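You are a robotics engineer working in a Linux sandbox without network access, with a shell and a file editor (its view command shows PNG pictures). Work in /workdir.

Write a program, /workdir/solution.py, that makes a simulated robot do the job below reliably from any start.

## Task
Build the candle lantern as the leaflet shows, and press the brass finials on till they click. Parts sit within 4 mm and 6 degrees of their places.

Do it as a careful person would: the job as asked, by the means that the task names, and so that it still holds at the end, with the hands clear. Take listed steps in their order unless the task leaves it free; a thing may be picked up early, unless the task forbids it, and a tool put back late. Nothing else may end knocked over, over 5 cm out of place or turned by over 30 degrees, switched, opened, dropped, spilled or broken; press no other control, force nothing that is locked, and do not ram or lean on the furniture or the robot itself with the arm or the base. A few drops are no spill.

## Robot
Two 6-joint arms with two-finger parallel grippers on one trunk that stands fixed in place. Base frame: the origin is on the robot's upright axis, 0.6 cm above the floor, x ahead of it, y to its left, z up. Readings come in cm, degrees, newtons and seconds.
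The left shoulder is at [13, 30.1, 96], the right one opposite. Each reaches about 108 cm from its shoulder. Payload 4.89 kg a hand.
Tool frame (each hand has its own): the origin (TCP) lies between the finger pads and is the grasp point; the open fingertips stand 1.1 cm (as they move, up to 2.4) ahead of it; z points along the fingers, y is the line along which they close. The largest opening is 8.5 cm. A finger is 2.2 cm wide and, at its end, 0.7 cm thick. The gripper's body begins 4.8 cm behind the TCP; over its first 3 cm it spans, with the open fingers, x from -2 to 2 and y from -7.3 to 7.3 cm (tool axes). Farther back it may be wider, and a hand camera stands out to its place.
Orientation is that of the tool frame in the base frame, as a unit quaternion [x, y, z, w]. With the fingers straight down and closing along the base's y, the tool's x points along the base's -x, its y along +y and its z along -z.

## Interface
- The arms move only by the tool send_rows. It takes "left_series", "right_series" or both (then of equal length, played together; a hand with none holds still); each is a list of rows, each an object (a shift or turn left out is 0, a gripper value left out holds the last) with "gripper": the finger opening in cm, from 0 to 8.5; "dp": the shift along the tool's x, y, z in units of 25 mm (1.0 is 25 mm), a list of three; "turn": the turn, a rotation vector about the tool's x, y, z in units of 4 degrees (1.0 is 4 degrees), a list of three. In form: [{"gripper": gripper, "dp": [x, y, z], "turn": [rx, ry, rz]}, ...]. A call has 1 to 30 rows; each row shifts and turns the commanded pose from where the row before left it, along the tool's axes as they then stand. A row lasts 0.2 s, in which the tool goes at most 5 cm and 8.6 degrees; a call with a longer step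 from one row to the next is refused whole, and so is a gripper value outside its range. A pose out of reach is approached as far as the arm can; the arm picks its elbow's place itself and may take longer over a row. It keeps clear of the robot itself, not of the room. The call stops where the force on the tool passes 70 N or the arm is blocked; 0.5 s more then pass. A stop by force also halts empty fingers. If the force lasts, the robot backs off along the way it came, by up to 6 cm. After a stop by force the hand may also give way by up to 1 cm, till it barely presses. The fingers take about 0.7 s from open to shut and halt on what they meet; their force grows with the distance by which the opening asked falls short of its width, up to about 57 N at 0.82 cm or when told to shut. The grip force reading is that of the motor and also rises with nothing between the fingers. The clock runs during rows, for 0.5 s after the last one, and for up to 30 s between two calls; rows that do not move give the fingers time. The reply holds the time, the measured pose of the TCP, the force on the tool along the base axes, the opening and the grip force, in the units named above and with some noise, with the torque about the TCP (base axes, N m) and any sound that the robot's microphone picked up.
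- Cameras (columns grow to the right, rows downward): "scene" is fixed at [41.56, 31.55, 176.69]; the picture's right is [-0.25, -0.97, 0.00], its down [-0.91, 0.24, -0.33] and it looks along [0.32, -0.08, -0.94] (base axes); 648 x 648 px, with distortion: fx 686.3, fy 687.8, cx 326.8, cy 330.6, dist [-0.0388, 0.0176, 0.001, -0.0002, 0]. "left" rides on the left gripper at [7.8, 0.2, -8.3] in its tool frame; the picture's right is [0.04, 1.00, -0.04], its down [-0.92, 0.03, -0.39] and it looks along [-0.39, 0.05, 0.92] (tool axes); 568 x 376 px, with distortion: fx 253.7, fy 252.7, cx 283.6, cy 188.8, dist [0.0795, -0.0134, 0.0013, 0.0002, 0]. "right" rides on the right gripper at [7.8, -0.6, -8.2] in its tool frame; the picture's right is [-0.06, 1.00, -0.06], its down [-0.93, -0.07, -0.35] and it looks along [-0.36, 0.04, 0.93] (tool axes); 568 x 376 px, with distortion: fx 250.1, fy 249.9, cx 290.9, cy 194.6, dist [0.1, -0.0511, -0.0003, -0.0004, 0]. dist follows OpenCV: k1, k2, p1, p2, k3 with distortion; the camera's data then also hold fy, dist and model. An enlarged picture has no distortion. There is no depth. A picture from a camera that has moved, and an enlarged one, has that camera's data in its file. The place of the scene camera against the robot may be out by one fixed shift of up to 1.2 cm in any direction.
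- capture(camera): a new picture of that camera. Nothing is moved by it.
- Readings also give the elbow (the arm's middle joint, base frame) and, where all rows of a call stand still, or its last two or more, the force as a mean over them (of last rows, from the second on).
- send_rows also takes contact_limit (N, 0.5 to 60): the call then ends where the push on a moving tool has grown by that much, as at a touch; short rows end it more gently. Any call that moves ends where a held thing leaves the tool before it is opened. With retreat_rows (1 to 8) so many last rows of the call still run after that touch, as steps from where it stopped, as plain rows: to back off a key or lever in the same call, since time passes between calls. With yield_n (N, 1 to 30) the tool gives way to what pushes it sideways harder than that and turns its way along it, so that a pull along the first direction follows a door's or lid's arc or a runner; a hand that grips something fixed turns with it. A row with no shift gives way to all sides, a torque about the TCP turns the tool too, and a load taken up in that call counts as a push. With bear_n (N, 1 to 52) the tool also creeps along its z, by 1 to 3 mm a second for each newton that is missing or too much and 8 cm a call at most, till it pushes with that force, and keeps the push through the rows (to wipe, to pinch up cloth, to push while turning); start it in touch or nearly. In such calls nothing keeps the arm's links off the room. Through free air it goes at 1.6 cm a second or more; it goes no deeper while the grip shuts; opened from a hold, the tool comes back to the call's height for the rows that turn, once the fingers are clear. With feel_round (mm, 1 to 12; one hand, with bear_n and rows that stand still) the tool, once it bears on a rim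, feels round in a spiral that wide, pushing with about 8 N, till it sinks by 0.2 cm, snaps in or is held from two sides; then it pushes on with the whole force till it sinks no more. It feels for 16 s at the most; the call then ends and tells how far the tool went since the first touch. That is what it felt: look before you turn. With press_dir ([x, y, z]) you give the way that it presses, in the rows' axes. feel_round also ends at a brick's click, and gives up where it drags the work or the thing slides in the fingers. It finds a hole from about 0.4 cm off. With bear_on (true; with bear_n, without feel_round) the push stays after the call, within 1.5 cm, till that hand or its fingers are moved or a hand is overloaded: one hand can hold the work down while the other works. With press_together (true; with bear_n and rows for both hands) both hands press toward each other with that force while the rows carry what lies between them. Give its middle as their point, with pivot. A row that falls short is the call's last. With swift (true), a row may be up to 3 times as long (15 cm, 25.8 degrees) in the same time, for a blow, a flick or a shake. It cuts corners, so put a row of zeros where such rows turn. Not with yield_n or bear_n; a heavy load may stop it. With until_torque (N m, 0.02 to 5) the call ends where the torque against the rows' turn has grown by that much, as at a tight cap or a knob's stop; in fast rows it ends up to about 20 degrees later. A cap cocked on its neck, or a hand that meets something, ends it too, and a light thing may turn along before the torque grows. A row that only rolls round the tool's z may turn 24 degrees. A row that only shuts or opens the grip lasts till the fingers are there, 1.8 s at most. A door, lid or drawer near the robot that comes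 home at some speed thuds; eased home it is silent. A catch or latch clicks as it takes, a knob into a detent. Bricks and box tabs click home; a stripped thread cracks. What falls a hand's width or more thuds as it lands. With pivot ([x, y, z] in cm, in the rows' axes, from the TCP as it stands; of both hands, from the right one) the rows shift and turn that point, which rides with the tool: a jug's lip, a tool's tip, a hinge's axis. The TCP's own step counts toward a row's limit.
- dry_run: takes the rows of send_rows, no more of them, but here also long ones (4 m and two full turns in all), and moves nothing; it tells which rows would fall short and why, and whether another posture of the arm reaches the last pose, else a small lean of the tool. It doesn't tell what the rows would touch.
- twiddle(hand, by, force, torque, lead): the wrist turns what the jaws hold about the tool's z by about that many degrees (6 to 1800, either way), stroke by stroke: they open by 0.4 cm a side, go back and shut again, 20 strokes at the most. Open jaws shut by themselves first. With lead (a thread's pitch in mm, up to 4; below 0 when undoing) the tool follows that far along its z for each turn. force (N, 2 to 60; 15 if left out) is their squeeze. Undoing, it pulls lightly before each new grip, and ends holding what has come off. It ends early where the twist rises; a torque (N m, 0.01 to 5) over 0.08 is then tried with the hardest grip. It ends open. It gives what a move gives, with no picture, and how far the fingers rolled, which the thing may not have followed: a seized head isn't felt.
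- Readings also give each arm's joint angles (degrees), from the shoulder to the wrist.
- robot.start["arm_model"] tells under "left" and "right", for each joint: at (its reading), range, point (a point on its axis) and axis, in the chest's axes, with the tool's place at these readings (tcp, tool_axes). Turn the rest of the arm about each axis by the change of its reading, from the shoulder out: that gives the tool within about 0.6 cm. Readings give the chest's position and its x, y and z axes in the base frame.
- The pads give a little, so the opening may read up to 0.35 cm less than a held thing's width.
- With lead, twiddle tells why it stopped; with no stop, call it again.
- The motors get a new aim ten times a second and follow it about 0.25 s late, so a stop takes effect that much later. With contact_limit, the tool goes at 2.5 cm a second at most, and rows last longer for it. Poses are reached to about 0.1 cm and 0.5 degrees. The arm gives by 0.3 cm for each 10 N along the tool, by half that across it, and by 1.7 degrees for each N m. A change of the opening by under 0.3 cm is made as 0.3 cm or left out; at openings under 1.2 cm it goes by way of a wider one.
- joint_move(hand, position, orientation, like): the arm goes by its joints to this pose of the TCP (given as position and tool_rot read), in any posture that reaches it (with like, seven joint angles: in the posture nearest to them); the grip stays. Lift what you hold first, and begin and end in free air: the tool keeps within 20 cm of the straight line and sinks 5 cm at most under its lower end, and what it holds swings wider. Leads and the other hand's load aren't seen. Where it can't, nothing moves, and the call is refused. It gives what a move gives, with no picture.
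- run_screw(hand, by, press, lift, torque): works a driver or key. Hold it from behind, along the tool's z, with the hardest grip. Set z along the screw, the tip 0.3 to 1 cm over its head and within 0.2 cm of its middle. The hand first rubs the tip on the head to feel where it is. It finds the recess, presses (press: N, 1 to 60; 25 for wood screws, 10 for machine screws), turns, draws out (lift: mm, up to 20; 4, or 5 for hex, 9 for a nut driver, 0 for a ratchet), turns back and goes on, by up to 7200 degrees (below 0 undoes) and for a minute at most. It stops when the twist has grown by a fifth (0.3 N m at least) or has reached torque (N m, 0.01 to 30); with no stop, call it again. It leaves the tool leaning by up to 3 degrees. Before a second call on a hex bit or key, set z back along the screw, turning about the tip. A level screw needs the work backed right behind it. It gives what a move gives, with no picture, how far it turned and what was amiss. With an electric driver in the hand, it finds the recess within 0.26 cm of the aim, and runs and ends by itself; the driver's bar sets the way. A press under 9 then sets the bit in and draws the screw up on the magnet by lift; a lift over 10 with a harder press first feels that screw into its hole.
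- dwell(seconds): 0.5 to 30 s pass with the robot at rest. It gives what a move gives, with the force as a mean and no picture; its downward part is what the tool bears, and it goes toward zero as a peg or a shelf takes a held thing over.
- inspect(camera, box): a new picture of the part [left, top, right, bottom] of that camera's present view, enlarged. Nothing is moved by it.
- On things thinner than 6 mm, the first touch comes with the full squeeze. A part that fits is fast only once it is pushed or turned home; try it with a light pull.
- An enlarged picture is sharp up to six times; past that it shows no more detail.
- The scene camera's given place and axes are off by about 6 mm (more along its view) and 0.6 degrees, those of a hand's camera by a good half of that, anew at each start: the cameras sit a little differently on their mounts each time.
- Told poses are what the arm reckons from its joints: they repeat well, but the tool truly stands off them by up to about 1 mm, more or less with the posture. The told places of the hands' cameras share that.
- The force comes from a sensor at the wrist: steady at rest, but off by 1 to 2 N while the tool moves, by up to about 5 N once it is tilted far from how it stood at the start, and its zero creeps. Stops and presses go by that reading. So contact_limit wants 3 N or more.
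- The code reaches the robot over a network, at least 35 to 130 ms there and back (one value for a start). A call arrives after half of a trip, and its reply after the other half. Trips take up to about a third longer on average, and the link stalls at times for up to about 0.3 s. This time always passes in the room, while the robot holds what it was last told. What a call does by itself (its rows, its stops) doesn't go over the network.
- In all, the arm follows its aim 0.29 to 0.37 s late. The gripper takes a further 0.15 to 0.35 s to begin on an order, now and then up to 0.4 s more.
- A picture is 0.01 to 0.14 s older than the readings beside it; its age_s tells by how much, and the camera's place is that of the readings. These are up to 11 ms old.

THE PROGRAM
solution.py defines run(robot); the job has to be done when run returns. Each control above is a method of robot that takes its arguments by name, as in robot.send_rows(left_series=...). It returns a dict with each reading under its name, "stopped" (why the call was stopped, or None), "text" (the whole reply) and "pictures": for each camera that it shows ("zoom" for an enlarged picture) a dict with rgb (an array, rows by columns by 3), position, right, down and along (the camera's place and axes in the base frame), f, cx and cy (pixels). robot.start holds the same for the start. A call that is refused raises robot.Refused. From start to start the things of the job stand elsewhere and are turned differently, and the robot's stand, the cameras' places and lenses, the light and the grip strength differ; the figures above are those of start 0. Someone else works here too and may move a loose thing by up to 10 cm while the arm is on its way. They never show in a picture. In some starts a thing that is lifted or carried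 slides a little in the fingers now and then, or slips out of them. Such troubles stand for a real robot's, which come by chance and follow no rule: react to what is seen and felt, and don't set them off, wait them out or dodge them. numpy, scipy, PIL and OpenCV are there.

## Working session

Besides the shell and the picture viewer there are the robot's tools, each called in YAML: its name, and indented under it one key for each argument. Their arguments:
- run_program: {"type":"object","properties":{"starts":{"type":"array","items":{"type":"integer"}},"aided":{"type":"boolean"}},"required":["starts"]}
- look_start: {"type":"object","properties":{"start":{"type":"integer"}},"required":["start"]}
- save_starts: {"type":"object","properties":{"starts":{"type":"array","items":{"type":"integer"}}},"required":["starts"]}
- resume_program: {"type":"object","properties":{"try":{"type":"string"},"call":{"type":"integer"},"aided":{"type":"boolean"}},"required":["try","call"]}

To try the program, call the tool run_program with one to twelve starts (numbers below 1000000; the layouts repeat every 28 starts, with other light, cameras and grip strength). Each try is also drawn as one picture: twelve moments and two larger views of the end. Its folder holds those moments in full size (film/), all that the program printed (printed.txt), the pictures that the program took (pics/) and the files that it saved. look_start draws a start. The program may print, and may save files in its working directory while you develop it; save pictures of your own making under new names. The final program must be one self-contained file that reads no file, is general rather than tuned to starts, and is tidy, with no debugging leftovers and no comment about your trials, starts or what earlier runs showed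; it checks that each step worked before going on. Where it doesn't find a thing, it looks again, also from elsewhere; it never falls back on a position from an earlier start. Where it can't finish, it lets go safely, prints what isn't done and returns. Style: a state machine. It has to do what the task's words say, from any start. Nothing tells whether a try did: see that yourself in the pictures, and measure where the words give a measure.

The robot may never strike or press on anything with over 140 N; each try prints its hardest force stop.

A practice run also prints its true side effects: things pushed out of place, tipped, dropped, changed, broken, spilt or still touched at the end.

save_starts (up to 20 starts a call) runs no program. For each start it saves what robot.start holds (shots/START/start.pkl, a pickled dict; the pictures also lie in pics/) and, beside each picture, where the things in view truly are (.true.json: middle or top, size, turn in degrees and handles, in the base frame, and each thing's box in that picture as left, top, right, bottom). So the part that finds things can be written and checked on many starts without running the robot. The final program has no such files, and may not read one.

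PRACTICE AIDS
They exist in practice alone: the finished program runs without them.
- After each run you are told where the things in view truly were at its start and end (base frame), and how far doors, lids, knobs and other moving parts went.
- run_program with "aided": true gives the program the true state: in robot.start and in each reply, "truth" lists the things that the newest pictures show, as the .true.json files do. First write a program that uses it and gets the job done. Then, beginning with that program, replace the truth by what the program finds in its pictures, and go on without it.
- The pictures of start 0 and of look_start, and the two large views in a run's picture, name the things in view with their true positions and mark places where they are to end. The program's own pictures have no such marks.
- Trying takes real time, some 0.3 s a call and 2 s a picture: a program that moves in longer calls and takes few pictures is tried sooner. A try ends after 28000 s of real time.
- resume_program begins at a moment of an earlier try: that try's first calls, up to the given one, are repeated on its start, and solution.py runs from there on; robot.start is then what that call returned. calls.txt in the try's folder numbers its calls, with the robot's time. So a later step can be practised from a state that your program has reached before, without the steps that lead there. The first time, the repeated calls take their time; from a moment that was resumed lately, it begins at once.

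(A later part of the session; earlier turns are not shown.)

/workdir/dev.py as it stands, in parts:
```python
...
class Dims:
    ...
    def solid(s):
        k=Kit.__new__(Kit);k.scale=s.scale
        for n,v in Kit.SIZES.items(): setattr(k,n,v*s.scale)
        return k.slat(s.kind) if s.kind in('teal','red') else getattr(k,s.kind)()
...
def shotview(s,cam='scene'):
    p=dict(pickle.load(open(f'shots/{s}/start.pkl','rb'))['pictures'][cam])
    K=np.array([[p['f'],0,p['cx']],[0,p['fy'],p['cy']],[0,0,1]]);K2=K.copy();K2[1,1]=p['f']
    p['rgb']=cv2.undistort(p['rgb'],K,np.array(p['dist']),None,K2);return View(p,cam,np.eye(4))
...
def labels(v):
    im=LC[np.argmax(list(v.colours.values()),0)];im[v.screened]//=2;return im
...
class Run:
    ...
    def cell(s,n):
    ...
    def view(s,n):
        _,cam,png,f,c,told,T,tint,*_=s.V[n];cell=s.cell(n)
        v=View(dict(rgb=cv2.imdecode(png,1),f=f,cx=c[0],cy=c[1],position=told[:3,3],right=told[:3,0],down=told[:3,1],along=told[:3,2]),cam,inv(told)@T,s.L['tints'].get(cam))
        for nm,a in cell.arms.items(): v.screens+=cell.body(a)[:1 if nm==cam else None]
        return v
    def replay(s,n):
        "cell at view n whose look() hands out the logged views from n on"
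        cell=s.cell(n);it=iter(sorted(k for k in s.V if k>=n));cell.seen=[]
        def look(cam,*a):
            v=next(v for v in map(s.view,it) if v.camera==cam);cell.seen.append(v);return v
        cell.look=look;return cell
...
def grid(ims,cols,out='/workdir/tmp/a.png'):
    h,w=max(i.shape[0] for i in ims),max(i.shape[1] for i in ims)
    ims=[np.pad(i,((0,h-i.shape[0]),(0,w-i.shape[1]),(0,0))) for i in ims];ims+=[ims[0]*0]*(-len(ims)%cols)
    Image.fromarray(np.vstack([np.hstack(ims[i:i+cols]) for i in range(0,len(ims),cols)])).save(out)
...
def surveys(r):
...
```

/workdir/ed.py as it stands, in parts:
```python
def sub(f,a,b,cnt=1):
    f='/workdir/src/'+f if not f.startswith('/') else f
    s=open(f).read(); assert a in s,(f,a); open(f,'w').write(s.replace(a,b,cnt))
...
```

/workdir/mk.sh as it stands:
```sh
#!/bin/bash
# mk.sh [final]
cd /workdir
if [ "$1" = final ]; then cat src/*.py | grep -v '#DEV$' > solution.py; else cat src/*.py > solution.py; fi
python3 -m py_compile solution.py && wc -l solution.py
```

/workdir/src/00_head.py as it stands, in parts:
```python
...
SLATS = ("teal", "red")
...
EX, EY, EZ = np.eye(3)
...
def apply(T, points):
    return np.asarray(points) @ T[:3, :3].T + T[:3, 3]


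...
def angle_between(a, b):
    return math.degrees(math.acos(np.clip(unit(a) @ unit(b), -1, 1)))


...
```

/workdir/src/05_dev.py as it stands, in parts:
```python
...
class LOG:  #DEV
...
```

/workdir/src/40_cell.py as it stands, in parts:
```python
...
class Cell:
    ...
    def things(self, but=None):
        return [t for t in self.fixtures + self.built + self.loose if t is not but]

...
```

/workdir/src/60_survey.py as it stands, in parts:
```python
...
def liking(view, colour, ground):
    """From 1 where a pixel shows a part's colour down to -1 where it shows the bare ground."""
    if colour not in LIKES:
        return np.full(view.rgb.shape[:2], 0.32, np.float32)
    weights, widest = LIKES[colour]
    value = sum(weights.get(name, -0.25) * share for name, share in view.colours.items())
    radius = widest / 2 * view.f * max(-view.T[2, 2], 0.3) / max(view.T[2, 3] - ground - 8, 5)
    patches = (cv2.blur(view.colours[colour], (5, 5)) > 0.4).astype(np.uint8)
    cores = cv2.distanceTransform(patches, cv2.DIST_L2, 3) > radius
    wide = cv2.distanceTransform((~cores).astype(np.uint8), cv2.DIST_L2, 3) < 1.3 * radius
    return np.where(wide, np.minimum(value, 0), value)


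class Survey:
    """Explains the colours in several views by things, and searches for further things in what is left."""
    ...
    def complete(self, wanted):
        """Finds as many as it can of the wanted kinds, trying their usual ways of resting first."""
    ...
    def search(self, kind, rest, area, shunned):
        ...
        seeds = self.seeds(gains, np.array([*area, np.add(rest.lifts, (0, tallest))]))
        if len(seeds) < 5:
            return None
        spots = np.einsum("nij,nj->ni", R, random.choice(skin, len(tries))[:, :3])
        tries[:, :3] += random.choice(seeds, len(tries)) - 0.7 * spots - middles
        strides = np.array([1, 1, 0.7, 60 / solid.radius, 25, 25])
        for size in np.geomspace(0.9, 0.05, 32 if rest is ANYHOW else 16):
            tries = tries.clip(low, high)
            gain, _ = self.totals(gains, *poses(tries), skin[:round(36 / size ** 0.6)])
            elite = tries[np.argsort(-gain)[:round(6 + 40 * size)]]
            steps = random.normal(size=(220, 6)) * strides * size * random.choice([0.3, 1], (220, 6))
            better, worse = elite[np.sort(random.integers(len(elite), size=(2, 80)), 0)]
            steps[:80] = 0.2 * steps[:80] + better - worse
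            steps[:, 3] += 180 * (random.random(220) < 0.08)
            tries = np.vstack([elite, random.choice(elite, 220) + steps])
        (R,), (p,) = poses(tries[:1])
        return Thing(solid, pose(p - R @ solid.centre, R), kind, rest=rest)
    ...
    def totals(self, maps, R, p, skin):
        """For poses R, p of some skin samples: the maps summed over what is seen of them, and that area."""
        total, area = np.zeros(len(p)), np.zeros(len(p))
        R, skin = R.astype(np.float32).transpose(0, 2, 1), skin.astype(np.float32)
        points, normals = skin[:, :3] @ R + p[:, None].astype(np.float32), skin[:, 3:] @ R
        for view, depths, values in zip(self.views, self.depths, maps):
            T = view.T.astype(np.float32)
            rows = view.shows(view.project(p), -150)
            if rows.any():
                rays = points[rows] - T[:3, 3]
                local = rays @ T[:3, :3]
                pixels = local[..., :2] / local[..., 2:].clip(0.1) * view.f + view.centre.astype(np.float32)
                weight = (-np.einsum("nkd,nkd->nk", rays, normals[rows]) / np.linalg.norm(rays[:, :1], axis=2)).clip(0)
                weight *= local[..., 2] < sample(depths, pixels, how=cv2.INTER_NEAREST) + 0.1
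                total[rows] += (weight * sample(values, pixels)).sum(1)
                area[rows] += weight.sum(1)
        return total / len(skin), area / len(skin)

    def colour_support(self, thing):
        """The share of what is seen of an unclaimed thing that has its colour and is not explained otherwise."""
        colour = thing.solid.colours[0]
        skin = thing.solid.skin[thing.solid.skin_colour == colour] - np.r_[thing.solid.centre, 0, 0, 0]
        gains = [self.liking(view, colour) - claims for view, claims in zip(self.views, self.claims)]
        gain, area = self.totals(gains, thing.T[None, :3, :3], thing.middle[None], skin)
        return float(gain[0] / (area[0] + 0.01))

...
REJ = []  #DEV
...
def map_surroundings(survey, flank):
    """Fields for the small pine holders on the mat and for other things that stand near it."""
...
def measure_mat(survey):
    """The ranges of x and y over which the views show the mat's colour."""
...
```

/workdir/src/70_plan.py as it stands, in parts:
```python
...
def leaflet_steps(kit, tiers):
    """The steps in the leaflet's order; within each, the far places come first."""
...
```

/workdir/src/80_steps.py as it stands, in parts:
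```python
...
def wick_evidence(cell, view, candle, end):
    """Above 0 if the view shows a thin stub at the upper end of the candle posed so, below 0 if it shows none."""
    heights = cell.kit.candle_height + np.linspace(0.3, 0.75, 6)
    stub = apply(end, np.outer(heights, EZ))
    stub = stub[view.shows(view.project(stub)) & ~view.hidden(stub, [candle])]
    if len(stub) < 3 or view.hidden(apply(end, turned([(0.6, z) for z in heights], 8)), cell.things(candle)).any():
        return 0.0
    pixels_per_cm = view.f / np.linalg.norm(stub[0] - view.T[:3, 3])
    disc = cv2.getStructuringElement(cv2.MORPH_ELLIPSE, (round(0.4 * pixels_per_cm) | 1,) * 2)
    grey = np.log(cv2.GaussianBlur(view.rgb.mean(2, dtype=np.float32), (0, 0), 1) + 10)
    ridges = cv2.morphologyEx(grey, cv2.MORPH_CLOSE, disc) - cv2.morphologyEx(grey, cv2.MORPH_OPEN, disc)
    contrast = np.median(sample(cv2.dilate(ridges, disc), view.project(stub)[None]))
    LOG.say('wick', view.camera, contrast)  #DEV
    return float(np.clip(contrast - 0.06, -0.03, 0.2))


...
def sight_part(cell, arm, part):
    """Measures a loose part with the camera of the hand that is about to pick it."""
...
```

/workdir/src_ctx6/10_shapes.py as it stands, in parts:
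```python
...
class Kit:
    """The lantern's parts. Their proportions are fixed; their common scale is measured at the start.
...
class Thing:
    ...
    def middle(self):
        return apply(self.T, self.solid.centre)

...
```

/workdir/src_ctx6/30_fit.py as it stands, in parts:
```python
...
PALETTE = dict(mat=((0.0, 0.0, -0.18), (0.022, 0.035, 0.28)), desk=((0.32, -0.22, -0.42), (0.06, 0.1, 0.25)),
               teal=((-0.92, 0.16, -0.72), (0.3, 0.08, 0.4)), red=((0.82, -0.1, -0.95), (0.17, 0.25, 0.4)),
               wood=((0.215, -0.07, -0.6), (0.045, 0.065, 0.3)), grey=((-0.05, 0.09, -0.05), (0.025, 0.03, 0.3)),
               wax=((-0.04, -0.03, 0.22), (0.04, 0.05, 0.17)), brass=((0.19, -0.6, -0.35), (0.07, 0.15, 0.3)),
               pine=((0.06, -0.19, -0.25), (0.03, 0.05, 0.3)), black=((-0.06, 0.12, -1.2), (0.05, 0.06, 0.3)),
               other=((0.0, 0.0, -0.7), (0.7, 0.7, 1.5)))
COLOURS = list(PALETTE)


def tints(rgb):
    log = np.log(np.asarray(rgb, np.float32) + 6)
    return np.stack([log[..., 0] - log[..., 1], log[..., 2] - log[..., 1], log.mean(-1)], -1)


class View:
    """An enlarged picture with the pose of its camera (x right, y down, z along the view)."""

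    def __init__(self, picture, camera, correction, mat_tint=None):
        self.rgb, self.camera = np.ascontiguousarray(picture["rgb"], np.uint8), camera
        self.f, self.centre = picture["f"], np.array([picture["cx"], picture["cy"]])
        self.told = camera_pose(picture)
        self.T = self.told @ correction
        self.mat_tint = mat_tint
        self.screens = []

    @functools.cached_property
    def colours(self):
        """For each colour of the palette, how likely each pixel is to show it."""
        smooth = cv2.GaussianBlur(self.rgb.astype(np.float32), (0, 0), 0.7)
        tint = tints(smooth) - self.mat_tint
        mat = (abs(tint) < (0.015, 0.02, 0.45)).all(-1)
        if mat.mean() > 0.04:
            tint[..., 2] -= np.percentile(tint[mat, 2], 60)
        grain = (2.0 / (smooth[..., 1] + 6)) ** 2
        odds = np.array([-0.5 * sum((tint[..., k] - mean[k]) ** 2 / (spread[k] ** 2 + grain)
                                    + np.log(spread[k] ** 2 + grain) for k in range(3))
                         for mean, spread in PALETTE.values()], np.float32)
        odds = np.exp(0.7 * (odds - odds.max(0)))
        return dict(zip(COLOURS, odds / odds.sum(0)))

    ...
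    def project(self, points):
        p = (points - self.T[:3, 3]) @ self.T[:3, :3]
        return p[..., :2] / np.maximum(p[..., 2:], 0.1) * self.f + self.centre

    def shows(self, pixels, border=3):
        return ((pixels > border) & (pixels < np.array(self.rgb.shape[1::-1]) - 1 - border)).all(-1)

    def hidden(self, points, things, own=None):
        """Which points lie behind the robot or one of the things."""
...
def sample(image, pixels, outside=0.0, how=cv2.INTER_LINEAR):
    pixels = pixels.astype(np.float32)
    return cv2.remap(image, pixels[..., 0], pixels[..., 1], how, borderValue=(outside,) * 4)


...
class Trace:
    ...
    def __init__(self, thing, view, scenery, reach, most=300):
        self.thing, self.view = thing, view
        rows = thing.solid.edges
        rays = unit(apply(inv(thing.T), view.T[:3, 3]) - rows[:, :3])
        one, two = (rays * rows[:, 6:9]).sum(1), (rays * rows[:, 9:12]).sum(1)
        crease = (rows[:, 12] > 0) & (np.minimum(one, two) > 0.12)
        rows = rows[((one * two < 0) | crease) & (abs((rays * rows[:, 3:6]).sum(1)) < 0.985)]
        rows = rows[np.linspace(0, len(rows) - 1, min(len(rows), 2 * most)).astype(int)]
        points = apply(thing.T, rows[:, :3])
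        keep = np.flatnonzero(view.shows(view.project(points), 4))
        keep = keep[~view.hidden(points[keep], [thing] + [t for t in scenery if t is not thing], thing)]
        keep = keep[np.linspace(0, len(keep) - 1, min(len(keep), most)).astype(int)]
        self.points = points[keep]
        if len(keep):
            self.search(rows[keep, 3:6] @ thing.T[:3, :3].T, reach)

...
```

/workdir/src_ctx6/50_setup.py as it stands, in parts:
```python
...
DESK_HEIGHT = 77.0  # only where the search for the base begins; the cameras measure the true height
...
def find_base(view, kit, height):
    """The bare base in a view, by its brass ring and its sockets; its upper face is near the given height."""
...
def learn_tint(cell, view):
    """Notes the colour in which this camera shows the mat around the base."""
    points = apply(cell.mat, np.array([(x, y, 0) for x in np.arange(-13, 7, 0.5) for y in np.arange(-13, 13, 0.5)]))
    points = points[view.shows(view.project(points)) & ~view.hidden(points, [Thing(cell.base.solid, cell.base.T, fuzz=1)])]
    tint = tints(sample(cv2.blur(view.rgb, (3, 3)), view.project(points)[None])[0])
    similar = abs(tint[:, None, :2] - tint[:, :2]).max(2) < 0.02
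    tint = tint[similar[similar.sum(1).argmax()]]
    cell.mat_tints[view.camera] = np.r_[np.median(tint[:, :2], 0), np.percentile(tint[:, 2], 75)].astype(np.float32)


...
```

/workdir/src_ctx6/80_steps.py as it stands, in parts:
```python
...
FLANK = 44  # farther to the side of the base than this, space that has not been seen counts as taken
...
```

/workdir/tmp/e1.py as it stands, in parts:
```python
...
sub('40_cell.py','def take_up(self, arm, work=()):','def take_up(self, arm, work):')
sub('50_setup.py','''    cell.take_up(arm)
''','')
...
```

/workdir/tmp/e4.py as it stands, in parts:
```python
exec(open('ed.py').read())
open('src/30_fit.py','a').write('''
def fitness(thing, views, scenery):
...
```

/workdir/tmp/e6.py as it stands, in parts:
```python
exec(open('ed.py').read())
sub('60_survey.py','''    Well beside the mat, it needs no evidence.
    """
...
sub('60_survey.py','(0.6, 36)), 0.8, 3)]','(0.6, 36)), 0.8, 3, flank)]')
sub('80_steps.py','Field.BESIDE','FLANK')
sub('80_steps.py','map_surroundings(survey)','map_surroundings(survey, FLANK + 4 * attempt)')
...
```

View /workdir/tmp/a.png

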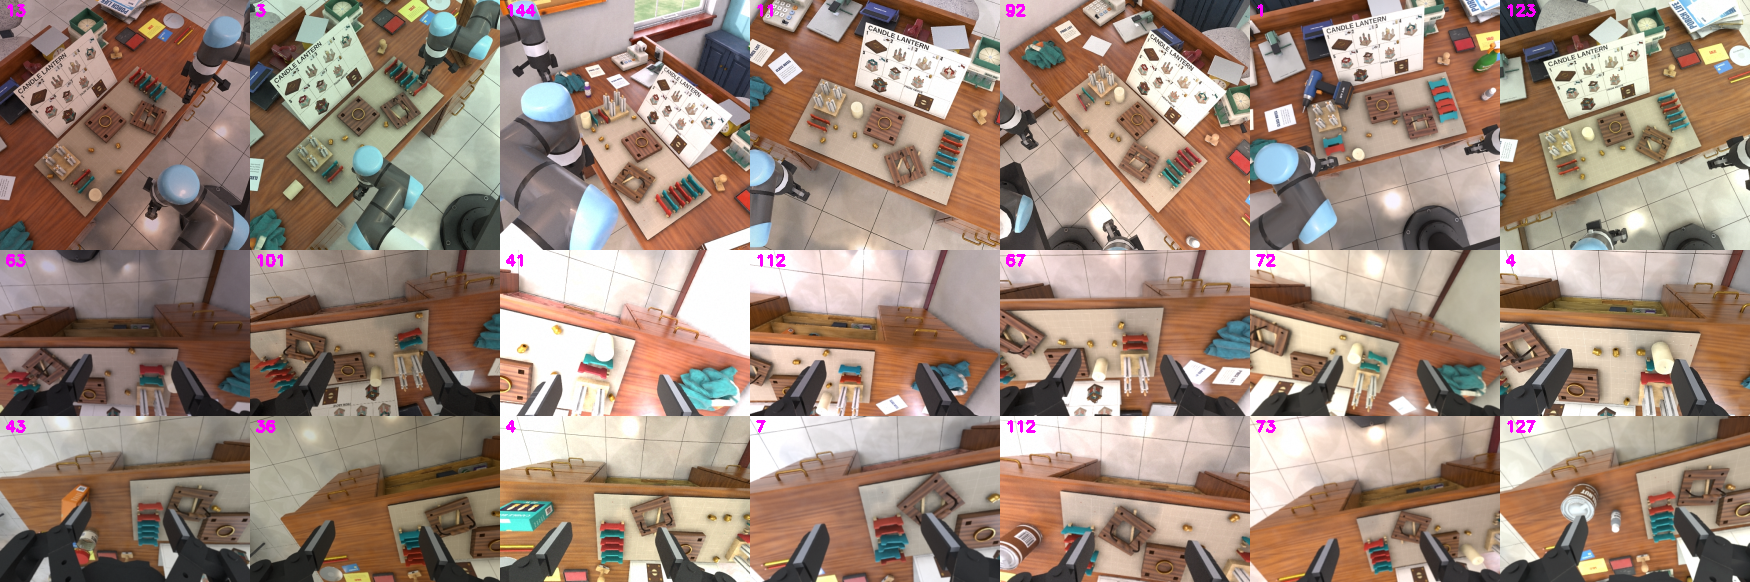

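```bash
cd /workdir && python3 - <<'E'
exec(open('ed.py').read())
sub('30_fit.py','''COLOURS = list(PALETTE)
''','''COLOURS = list(PALETTE)
PALE = ("grey", "wax", "pine")
''')
sub('30_fit.py','''class View:''','''def whitened(rgb):
    return (rgb.max(-1) > 251) & (rgb.min(-1) > 200)


class View:''')
sub('30_fit.py','''    @functools.cached_property
    def colours(self):''','''    @functools.cached_property
    def glare(self):
        """Where pale things cannot be told from the mat, if this camera overexposes it."""
        return np.float32(whitened(self.rgb) & (self.mat_tint is not None and self.mat_tint[2] > 5.47))

    @functools.cached_property
    def colours(self):''')
sub('30_fit.py','''        if mat.mean() > 0.04:
''','''        if mat.mean() > 0.04 and not self.glare.any():
''')
sub('30_fit.py','''        odds = np.exp(0.7''','''        odds[COLOURS.index("mat")] += 100 * self.glare
        odds = np.exp(0.7''')
sub('30_fit.py','''        keep = keep[np.linspace(0, len(keep) - 1, min''','''        if thing.solid.colours[0] in PALE and len(keep) and view.glare.any():
            keep = keep[sample(cv2.erode(view.glare, np.ones((5, 5))), view.project(points[keep])[None])[0] < 0.5]
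        keep = keep[np.linspace(0, len(keep) - 1, min''')
sub('60_survey.py','''    radius = widest / 2''','''    value *= 1 - view.glare * (colour in PALE)
    radius = widest / 2''')
sub('60_survey.py','''        gain, area = self.totals(gains, thing.T[None, :3, :3], thing.middle[None], skin)
        return float(gain[0] / (area[0] + 0.01))''','''        telling = [1 - view.glare * (colour in PALE) for view in self.views]
        gain, area = (self.totals(maps, thing.T[None, :3, :3], thing.middle[None], skin) for maps in (gains, telling))
        return float(gain[0] / (area[0] + 0.01))''')
sub('60_survey.py','gain, _ = self.totals','gain = self.totals')
sub('60_survey.py',''' summed over what is seen of them, and that area."""
        total, area = np.zeros(len(p)), np.zeros(len(p))''',''' summed over what is seen of them."""
        total = np.zeros(len(p))''')
sub('60_survey.py','''                area[rows] += weight.sum(1)
        return total / len(skin), area / len(skin)''','''        return total / len(skin)''')
sub('50_setup.py','''    tint = tints(sample(cv2.blur(view.rgb, (3, 3)), view.project(points)[None])[0])
    similar = abs(tint[:, None, :2] - tint[:, :2]).max(2) < 0.02
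    tint = tint[similar[similar.sum(1).argmax()]]
    cell.mat_tints[view.camera] = np.r_[np.median(tint[:, :2], 0), np.percentile(tint[:, 2], 75)].astype(np.float32)
''','''    rgb = sample(cv2.blur(view.rgb, (3, 3)), view.project(points)[None])[0]
    tint, white = tints(rgb), whitened(rgb)
    telling = ~white & (tint[:, 2] > np.median(tint[:, 2]) - 0.4) | (tint[:, 2] == tint[:, 2].min())
    similar = (abs(tint[:, None, :2] - tint[:, :2]).max(2) < 0.02) & telling
    mat = similar[similar.sum(1).argmax()]
    cell.mat_tints[view.camera] = np.float32([*np.median(tint[mat, :2], 0), np.percentile(tint[mat | white, 2], 75)])
''')
sub('80_steps.py','''    stub = stub[view.shows(view.project(stub)) & ~view.hidden(stub, [candle])]
''','''    pixels = view.project(stub)
    stub = stub[view.shows(pixels) & ~view.hidden(stub, [candle]) & (sample(view.rgb, pixels[None])[0].min(1) < 248)]
''')
E
cat > tmp/t41.py <<'E'
from dev import *
r=Run(41)
ns=sorted(r.V);c=r.cell(37);learn_tint(c,r.view(ns[2]));print(c.mat_tints)
b,c,views=next(surveys(r));c.fixtures=c.fixtures[:1];c.loose=[]
s=Survey(c,views,c.things());f=s.complete([x.kind for x in leaflet_steps(c.kit,SLATS)]+['rack'])
print([(t.kind,t.dbg[:3]) for t in f],REJ)
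print(measure_mat(s))
F=map_surroundings(s,FLANK)
c=r.replay(52);p=min((t for t in c.loose if t.kind=='post'),key=lambda t:np.linalg.norm(t.middle-apply(c.arms['left'].at,(0,0,5))))
sight_part(c,c.arms['left'],p);print(LOG.lines[-3:])
H=[cv2.resize(cv2.applyColorMap((f.filled.sum(2)*k).clip(0,255).astype(np.uint8),cv2.COLORMAP_VIRIDIS)[::-1,::-1,::-1],(568,250),interpolation=cv2.INTER_NEAREST) for f,k in zip(F,(40,6))]
grid([labels(views[1])]+H,3)
E
./py tmp/t41.py
cat > tmp/first.py <<'E'
from dev import *
for s in sorted(int(os.path.basename(f)) for f in glob.glob('shots/*')):
    v=shotview(s);b=find_base(v,Kit(),DESK_HEIGHT+2.3)
    tilt=angle_between(v.T[:3,2],-EZ)
    if b is None or tilt>33: print(s,'tilt',round(tilt),v.T[:3,3].round(),b and b.T[:3,3].round(1))
E
./py tmp/first.py
```

```text
{'left': array([ 0.102, -0.114,  5.562], dtype=float32), 'scene': array([ 0.077, -0.119,  5.203], dtype=float32), 'right': array([ 0.101, -0.101,  5.271], dtype=float32)}
[('top', (0.87, 1408, 0.87)), ('candle', (0.86, 333, 0.58)), ('post', (0.78, 1067, 0.69)), ('post', (0.83, 1043, 0.65)), ('post', (0.83, 803, 0.65)), ('post', (0.73, 925, 0.55)), ('rack', (0.84, 604, 0.61)), ('teal', (0.93, 773, 0.81)), ('red', (0.89, 675, 0.74)), ('teal', (0.9, 661, 0.77)), ('red', (0.89, 639, 0.72)), ('teal', (0.87, 654, 0.76)), ('red', (0.92, 906, 0.64)), ('teal', (0.89, 633, 0.78)), ('red', (0.87, 617, 0.78)), ('finial', (0.97, 451, 0.74)), ('finial', (0.92, 453, 0.75)), ('finial', (0.94, 421, 0.69)), ('finial', (0.84, 218, 0.67))] []
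[[-22.   10. ]
 [-35.5  35.5]]
['0 0   refit post 0.25 [0.9, 85.0] [0.03, -0.03, -0.01, 0.08, -0.18, 0.01]', '0 0   freer post 0.84 0.86 [0.03, 0.06, 0.01, 0.49, -0.17, -0.25]', '0 0   colour 0.84 0.36']
15 tilt 36 [ 13.  93. 202.] [81.7 39.3 73.3]
31 tilt 35 [ 59.  58. 166.] [87.6 -0.9 75.8]
37 tilt 68 [ 40. -64. 123.] [86.1  8.8 81.4]
65 tilt 44 [ 52.  67. 156.] [87.2 11.9 81.5]
114 tilt 56 [ 60.  78. 137.] [85.3  2.3 78.4]
126 tilt 47 [ 36.  86. 151.] [83.  25.4 79.3]
143 tilt 44 [ 47. -49. 154.] [87.   4.  76.5]
144 tilt 41 [ 44. -34. 162.] [81.5 16.2 81. ]
```

```bash
cd /workdir && ./mk.sh && ls runs | tail -15 && wc -l src/* && cat runs/025_start44/log.txt | tail -70
```

```text
2636 solution.py
023_start33
023_start39
024_start30
025_start28
025_start32
025_start34
025_start35
025_start36
025_start38
025_start40
025_start41
025_start42
025_start43
025_start44
025_start45
   112 src/00_head.py
    19 src/05_dev.py
   244 src/10_shapes.py
   167 src/20_arm.py
   270 src/30_fit.py
   248 src/40_cell.py
   159 src/50_setup.py
   369 src/60_survey.py
   361 src/70_plan.py
   346 src/80_steps.py
   341 src/90_job.py
  2636 total
538 1118    > right 6  [82.05, 16.57, 81.4] w 3.12 F [-1.7, 0.3, -0.3] 
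539 1118   refit finial 0.25 [1.0, 125.0] [-0.01, 0.03, -0.1, -0.16, -0.01, 0.0]
539 1118   colour 0.94 0.59
540 1119    > right 2  [81.87, 16.56, 81.64] w 3.12 F [-1.8, -0.3, -0.6] 
541 1122    > right 8 {'contact_limit': 6.0} [84.28, 16.69, 79.57] w 3.12 F [-1.7, -0.6, -0.1] 
542 1124    > right 1  [84.27, 16.69, 79.56] w 2.0 F [-1.6, -0.2, 0.1] 
543 1126    > right 4  [84.29, 16.68, 81.31] w 2.0 F [-2.2, 0.4, -0.8] 
543 1126 CARRY cpu 200
544 1132    > right 29  [70.51, -20.51, 82.9] w 2.0 F [-2.3, -1.9, -1.0] 
546 1132   lantern 0.0 0.64 pads [0.59, 118.0] [0.94, 56.0] [-0.03, 0.16, -0.06, -0.0]
546 1132   refit finial 0.25 [1.0, 67.0] [0.97, 52.0] [0.1, 0.02, -0.02, -0.2, 2.17, 0.0]
546 1132 PUT cpu 200
547 1134    > right 3  [70.58, -20.59, 80.87] w 2.0 F [-1.7, -2.1, -0.8] 
548 1136    > right 5 {'contact_limit': 6.0} [70.59, -20.58, 79.57] w 2.0 F [-1.9, -1.6, 0.2] {'stopped': "stopped in row 5 (right hand): TOUCH; the commanded pose now lies on the row's line, as far along
548 1136 put [0.04, -0.05, 0.21] [0.22, 0.47]
549 1137    > right 1  [70.58, -20.58, 79.57] w 3.84 F [-2.3, -1.9, -0.4] 
550 1139    > right 5  [68.62, -19.48, 81.65] w 3.84 F [-2.1, -1.8, -1.2] 
550 1139 PREPARE cpu 200
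550 1139 PLAN cpu 200
550 1139 move right finial finial [20.0, 1.8] [69.88, 1.8] [2.0, 46.0, 75.0, 104.0, 79.0, -149.0] [34.0, 66.0, 60.0, 191.0, 123.0, -166.0] [1.68, 0.0, 2.07, -0.0, -110.0, -0.0]
550 1139 PICK cpu 201
551 1144    > right 21  [72.84, -21.84, 82.02] w 3.84 F [0.7, 0.4, -1.1] 
552 1144   refit finial 0.25 [0.94, 72.0] [-0.04, 0.03, -0.43, 1.4, 0.29, 0.0]
552 1144   colour 0.86 0.48
552 1144 PREPARE cpu 201
552 1144 PLAN cpu 201
552 1144 move right finial finial [9.71, 1.8] [79.87, 1.8] [5.0, 42.0, 83.0, 117.0, 85.0, -147.0] [38.0, 79.0, 38.0, 190.0, 143.0, -166.0] [1.76, 0.0, 1.77, -0.0, -100.0, -0.0]
552 1144 PICK cpu 202
553 1149    > right 14  [71.8, -21.31, 82.18] w 3.84 F [0.3, 0.1, -0.9] 
554 1149   refit finial 0.25 [0.98, 72.0] [0.0, -0.01, 0.1, -0.68, 0.03, -0.0]
554 1149   colour 0.89 0.56
555 1150    > right 2  [71.8, -21.31, 82.19] w 3.84 F [0.1, -0.3, -0.5] 
556 1153    > right 7 {'contact_limit': 6.0} [71.41, -21.1, 79.69] w 3.84 F [-0.1, -0.1, -0.5] 
557 1155    > right 1  [71.42, -21.1, 79.73] w 2.0 F [-0.3, -0.2, -0.5] 
558 1157    > right 4  [71.41, -21.09, 81.42] w 2.0 F [0.2, 0.7, -2.1] 
558 1157 CARRY cpu 202
559 1163    > right 26  [82.93, 11.08, 94.38] w 2.0 F [-2.8, -1.2, -1.6] 
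561 1163   lantern 0.85 0.86 pads [0.55, 121.0] [0.92, 115.0] [-0.03, 0.18, -0.15, -0.01] [0.02, -0.02, 0.12, 0.12]
561 1163   refit finial 0.25 [0.99, 73.0] [0.46, 22.0] [0.09, 0.04, 0.07, -0.64, 2.16, -0.0]
561 1163 PUT cpu 203
562 1165    > right 3  [83.13, 10.87, 92.51] w 2.0 F [-3.4, -1.5, -1.1] 
563 1167    > right 4 {'contact_limit': 6.0} [83.17, 10.97, 91.24] w 2.0 F [-2.5, -1.2, -0.7] 
563 1167 put [-0.01, 0.02, -0.06] [0.06, 0.21]
564 1168    > right 1  [83.17, 10.98, 91.25] w 3.8 F [-2.4, -0.9, -0.4] 
565 1170    > right 4  [80.79, 11.63, 91.78] w 3.8 F [-3.0, -1.9, -1.6] 
565 1170 CHECK cpu 203
567 1170   lantern 0.89 0.84 pads [0.85, 204.0] [0.66, 144.0] [-0.05, 0.21, -0.18, 0.01] [-0.04, -0.01, 0.05, -0.06]
567 1170   refit finial 0.25 [0.99, 73.0] [0.83, 54.0] [-0.07, -0.02, 0.21, -1.66, 1.11, 0.0]
567 1170 PLAN cpu 204
567 1170 PRESS cpu 204
567 1170 presser left 0.0 [13.0, 55.0, 39.0, 93.0, 90.0, -9.0]
568 1178    > right 30  [57.81, -11.28, 109.06] w 8.52 F [-0.9, 1.0, 0.1] 
569 1179    > right 1  [57.81, -11.26, 109.05] w 8.52 F [-0.8, 1.1, 0.2] 
570 1181    > left 10  [84.73, 10.42, 96.66] w 0.0 F [-0.2, -0.2, 0.3] 
572 1181   lantern 0.86 0.91 pads [0.22, 44.0] [0.77, 89.0] [-0.04, -0.04, 0.08, 0.04] [0.06, -0.0, -0.18, -0.01]
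573 1184    > left 3  [84.83, 10.53, 94.96] w 0.0 F [-0.2, -0.4, 0.7] 
574 1185    > left 2  [84.83, 10.52, 94.97] w 0.0 F [-0.4, -0.2, 0.6] 
575 1187    > left 9 {'contact_limit': 6.0} [84.87, 10.49, 94.07] w 0.0 F [-0.5, -0.1, 1.1] {'stopped': "stopped in row 6 (left hand): TOUCH; the commanded pose now lies on the row's line, as far along 
575 1187 press [-0.15, 0.13, 0.53] [0.07, 0.04, 0.11]
576 1188    > left 4 {'contact_limit': 24.0} [84.88, 10.48, 94.05] w 0.0 F [-0.9, -0.0, 7.1] 
576 1188 press [-0.54, 0.22, 6.55] [0.08, 0.03, 0.09]
577 1190    > left 4 {'contact_limit': 24.0} [84.9, 10.46, 94.04] w 0.0 F [-1.3, 0.2, 12.4] 
577 1190 press [-0.91, 0.38, 11.79] [0.1, 0.01, 0.08]
578 1192    > left 4 {'contact_limit': 24.0} [84.86, 10.44, 93.98] w 0.0 F [-1.5, 0.5, 18.3] {'heard': 'snap'}
578 1192 press [-1.12, 0.73, 17.74] [0.06, -0.01, 0.02]
579 1193    > left 4  [84.74, 10.46, 96.46] w 0.0 F [0.2, 0.0, 0.2] 
579 1193 PLAN cpu 205
579 1193 FINISH cpu 205
580 1195    > left 3 {'contact_limit': 15.0} [84.75, 10.45, 98.89] w 0.0 F [-0.3, 0.3, -0.4] 
581 1198    > left 9  [71.07, 35.93, 107.71] w 8.52 F [0.4, 0.9, 1.4] 
```

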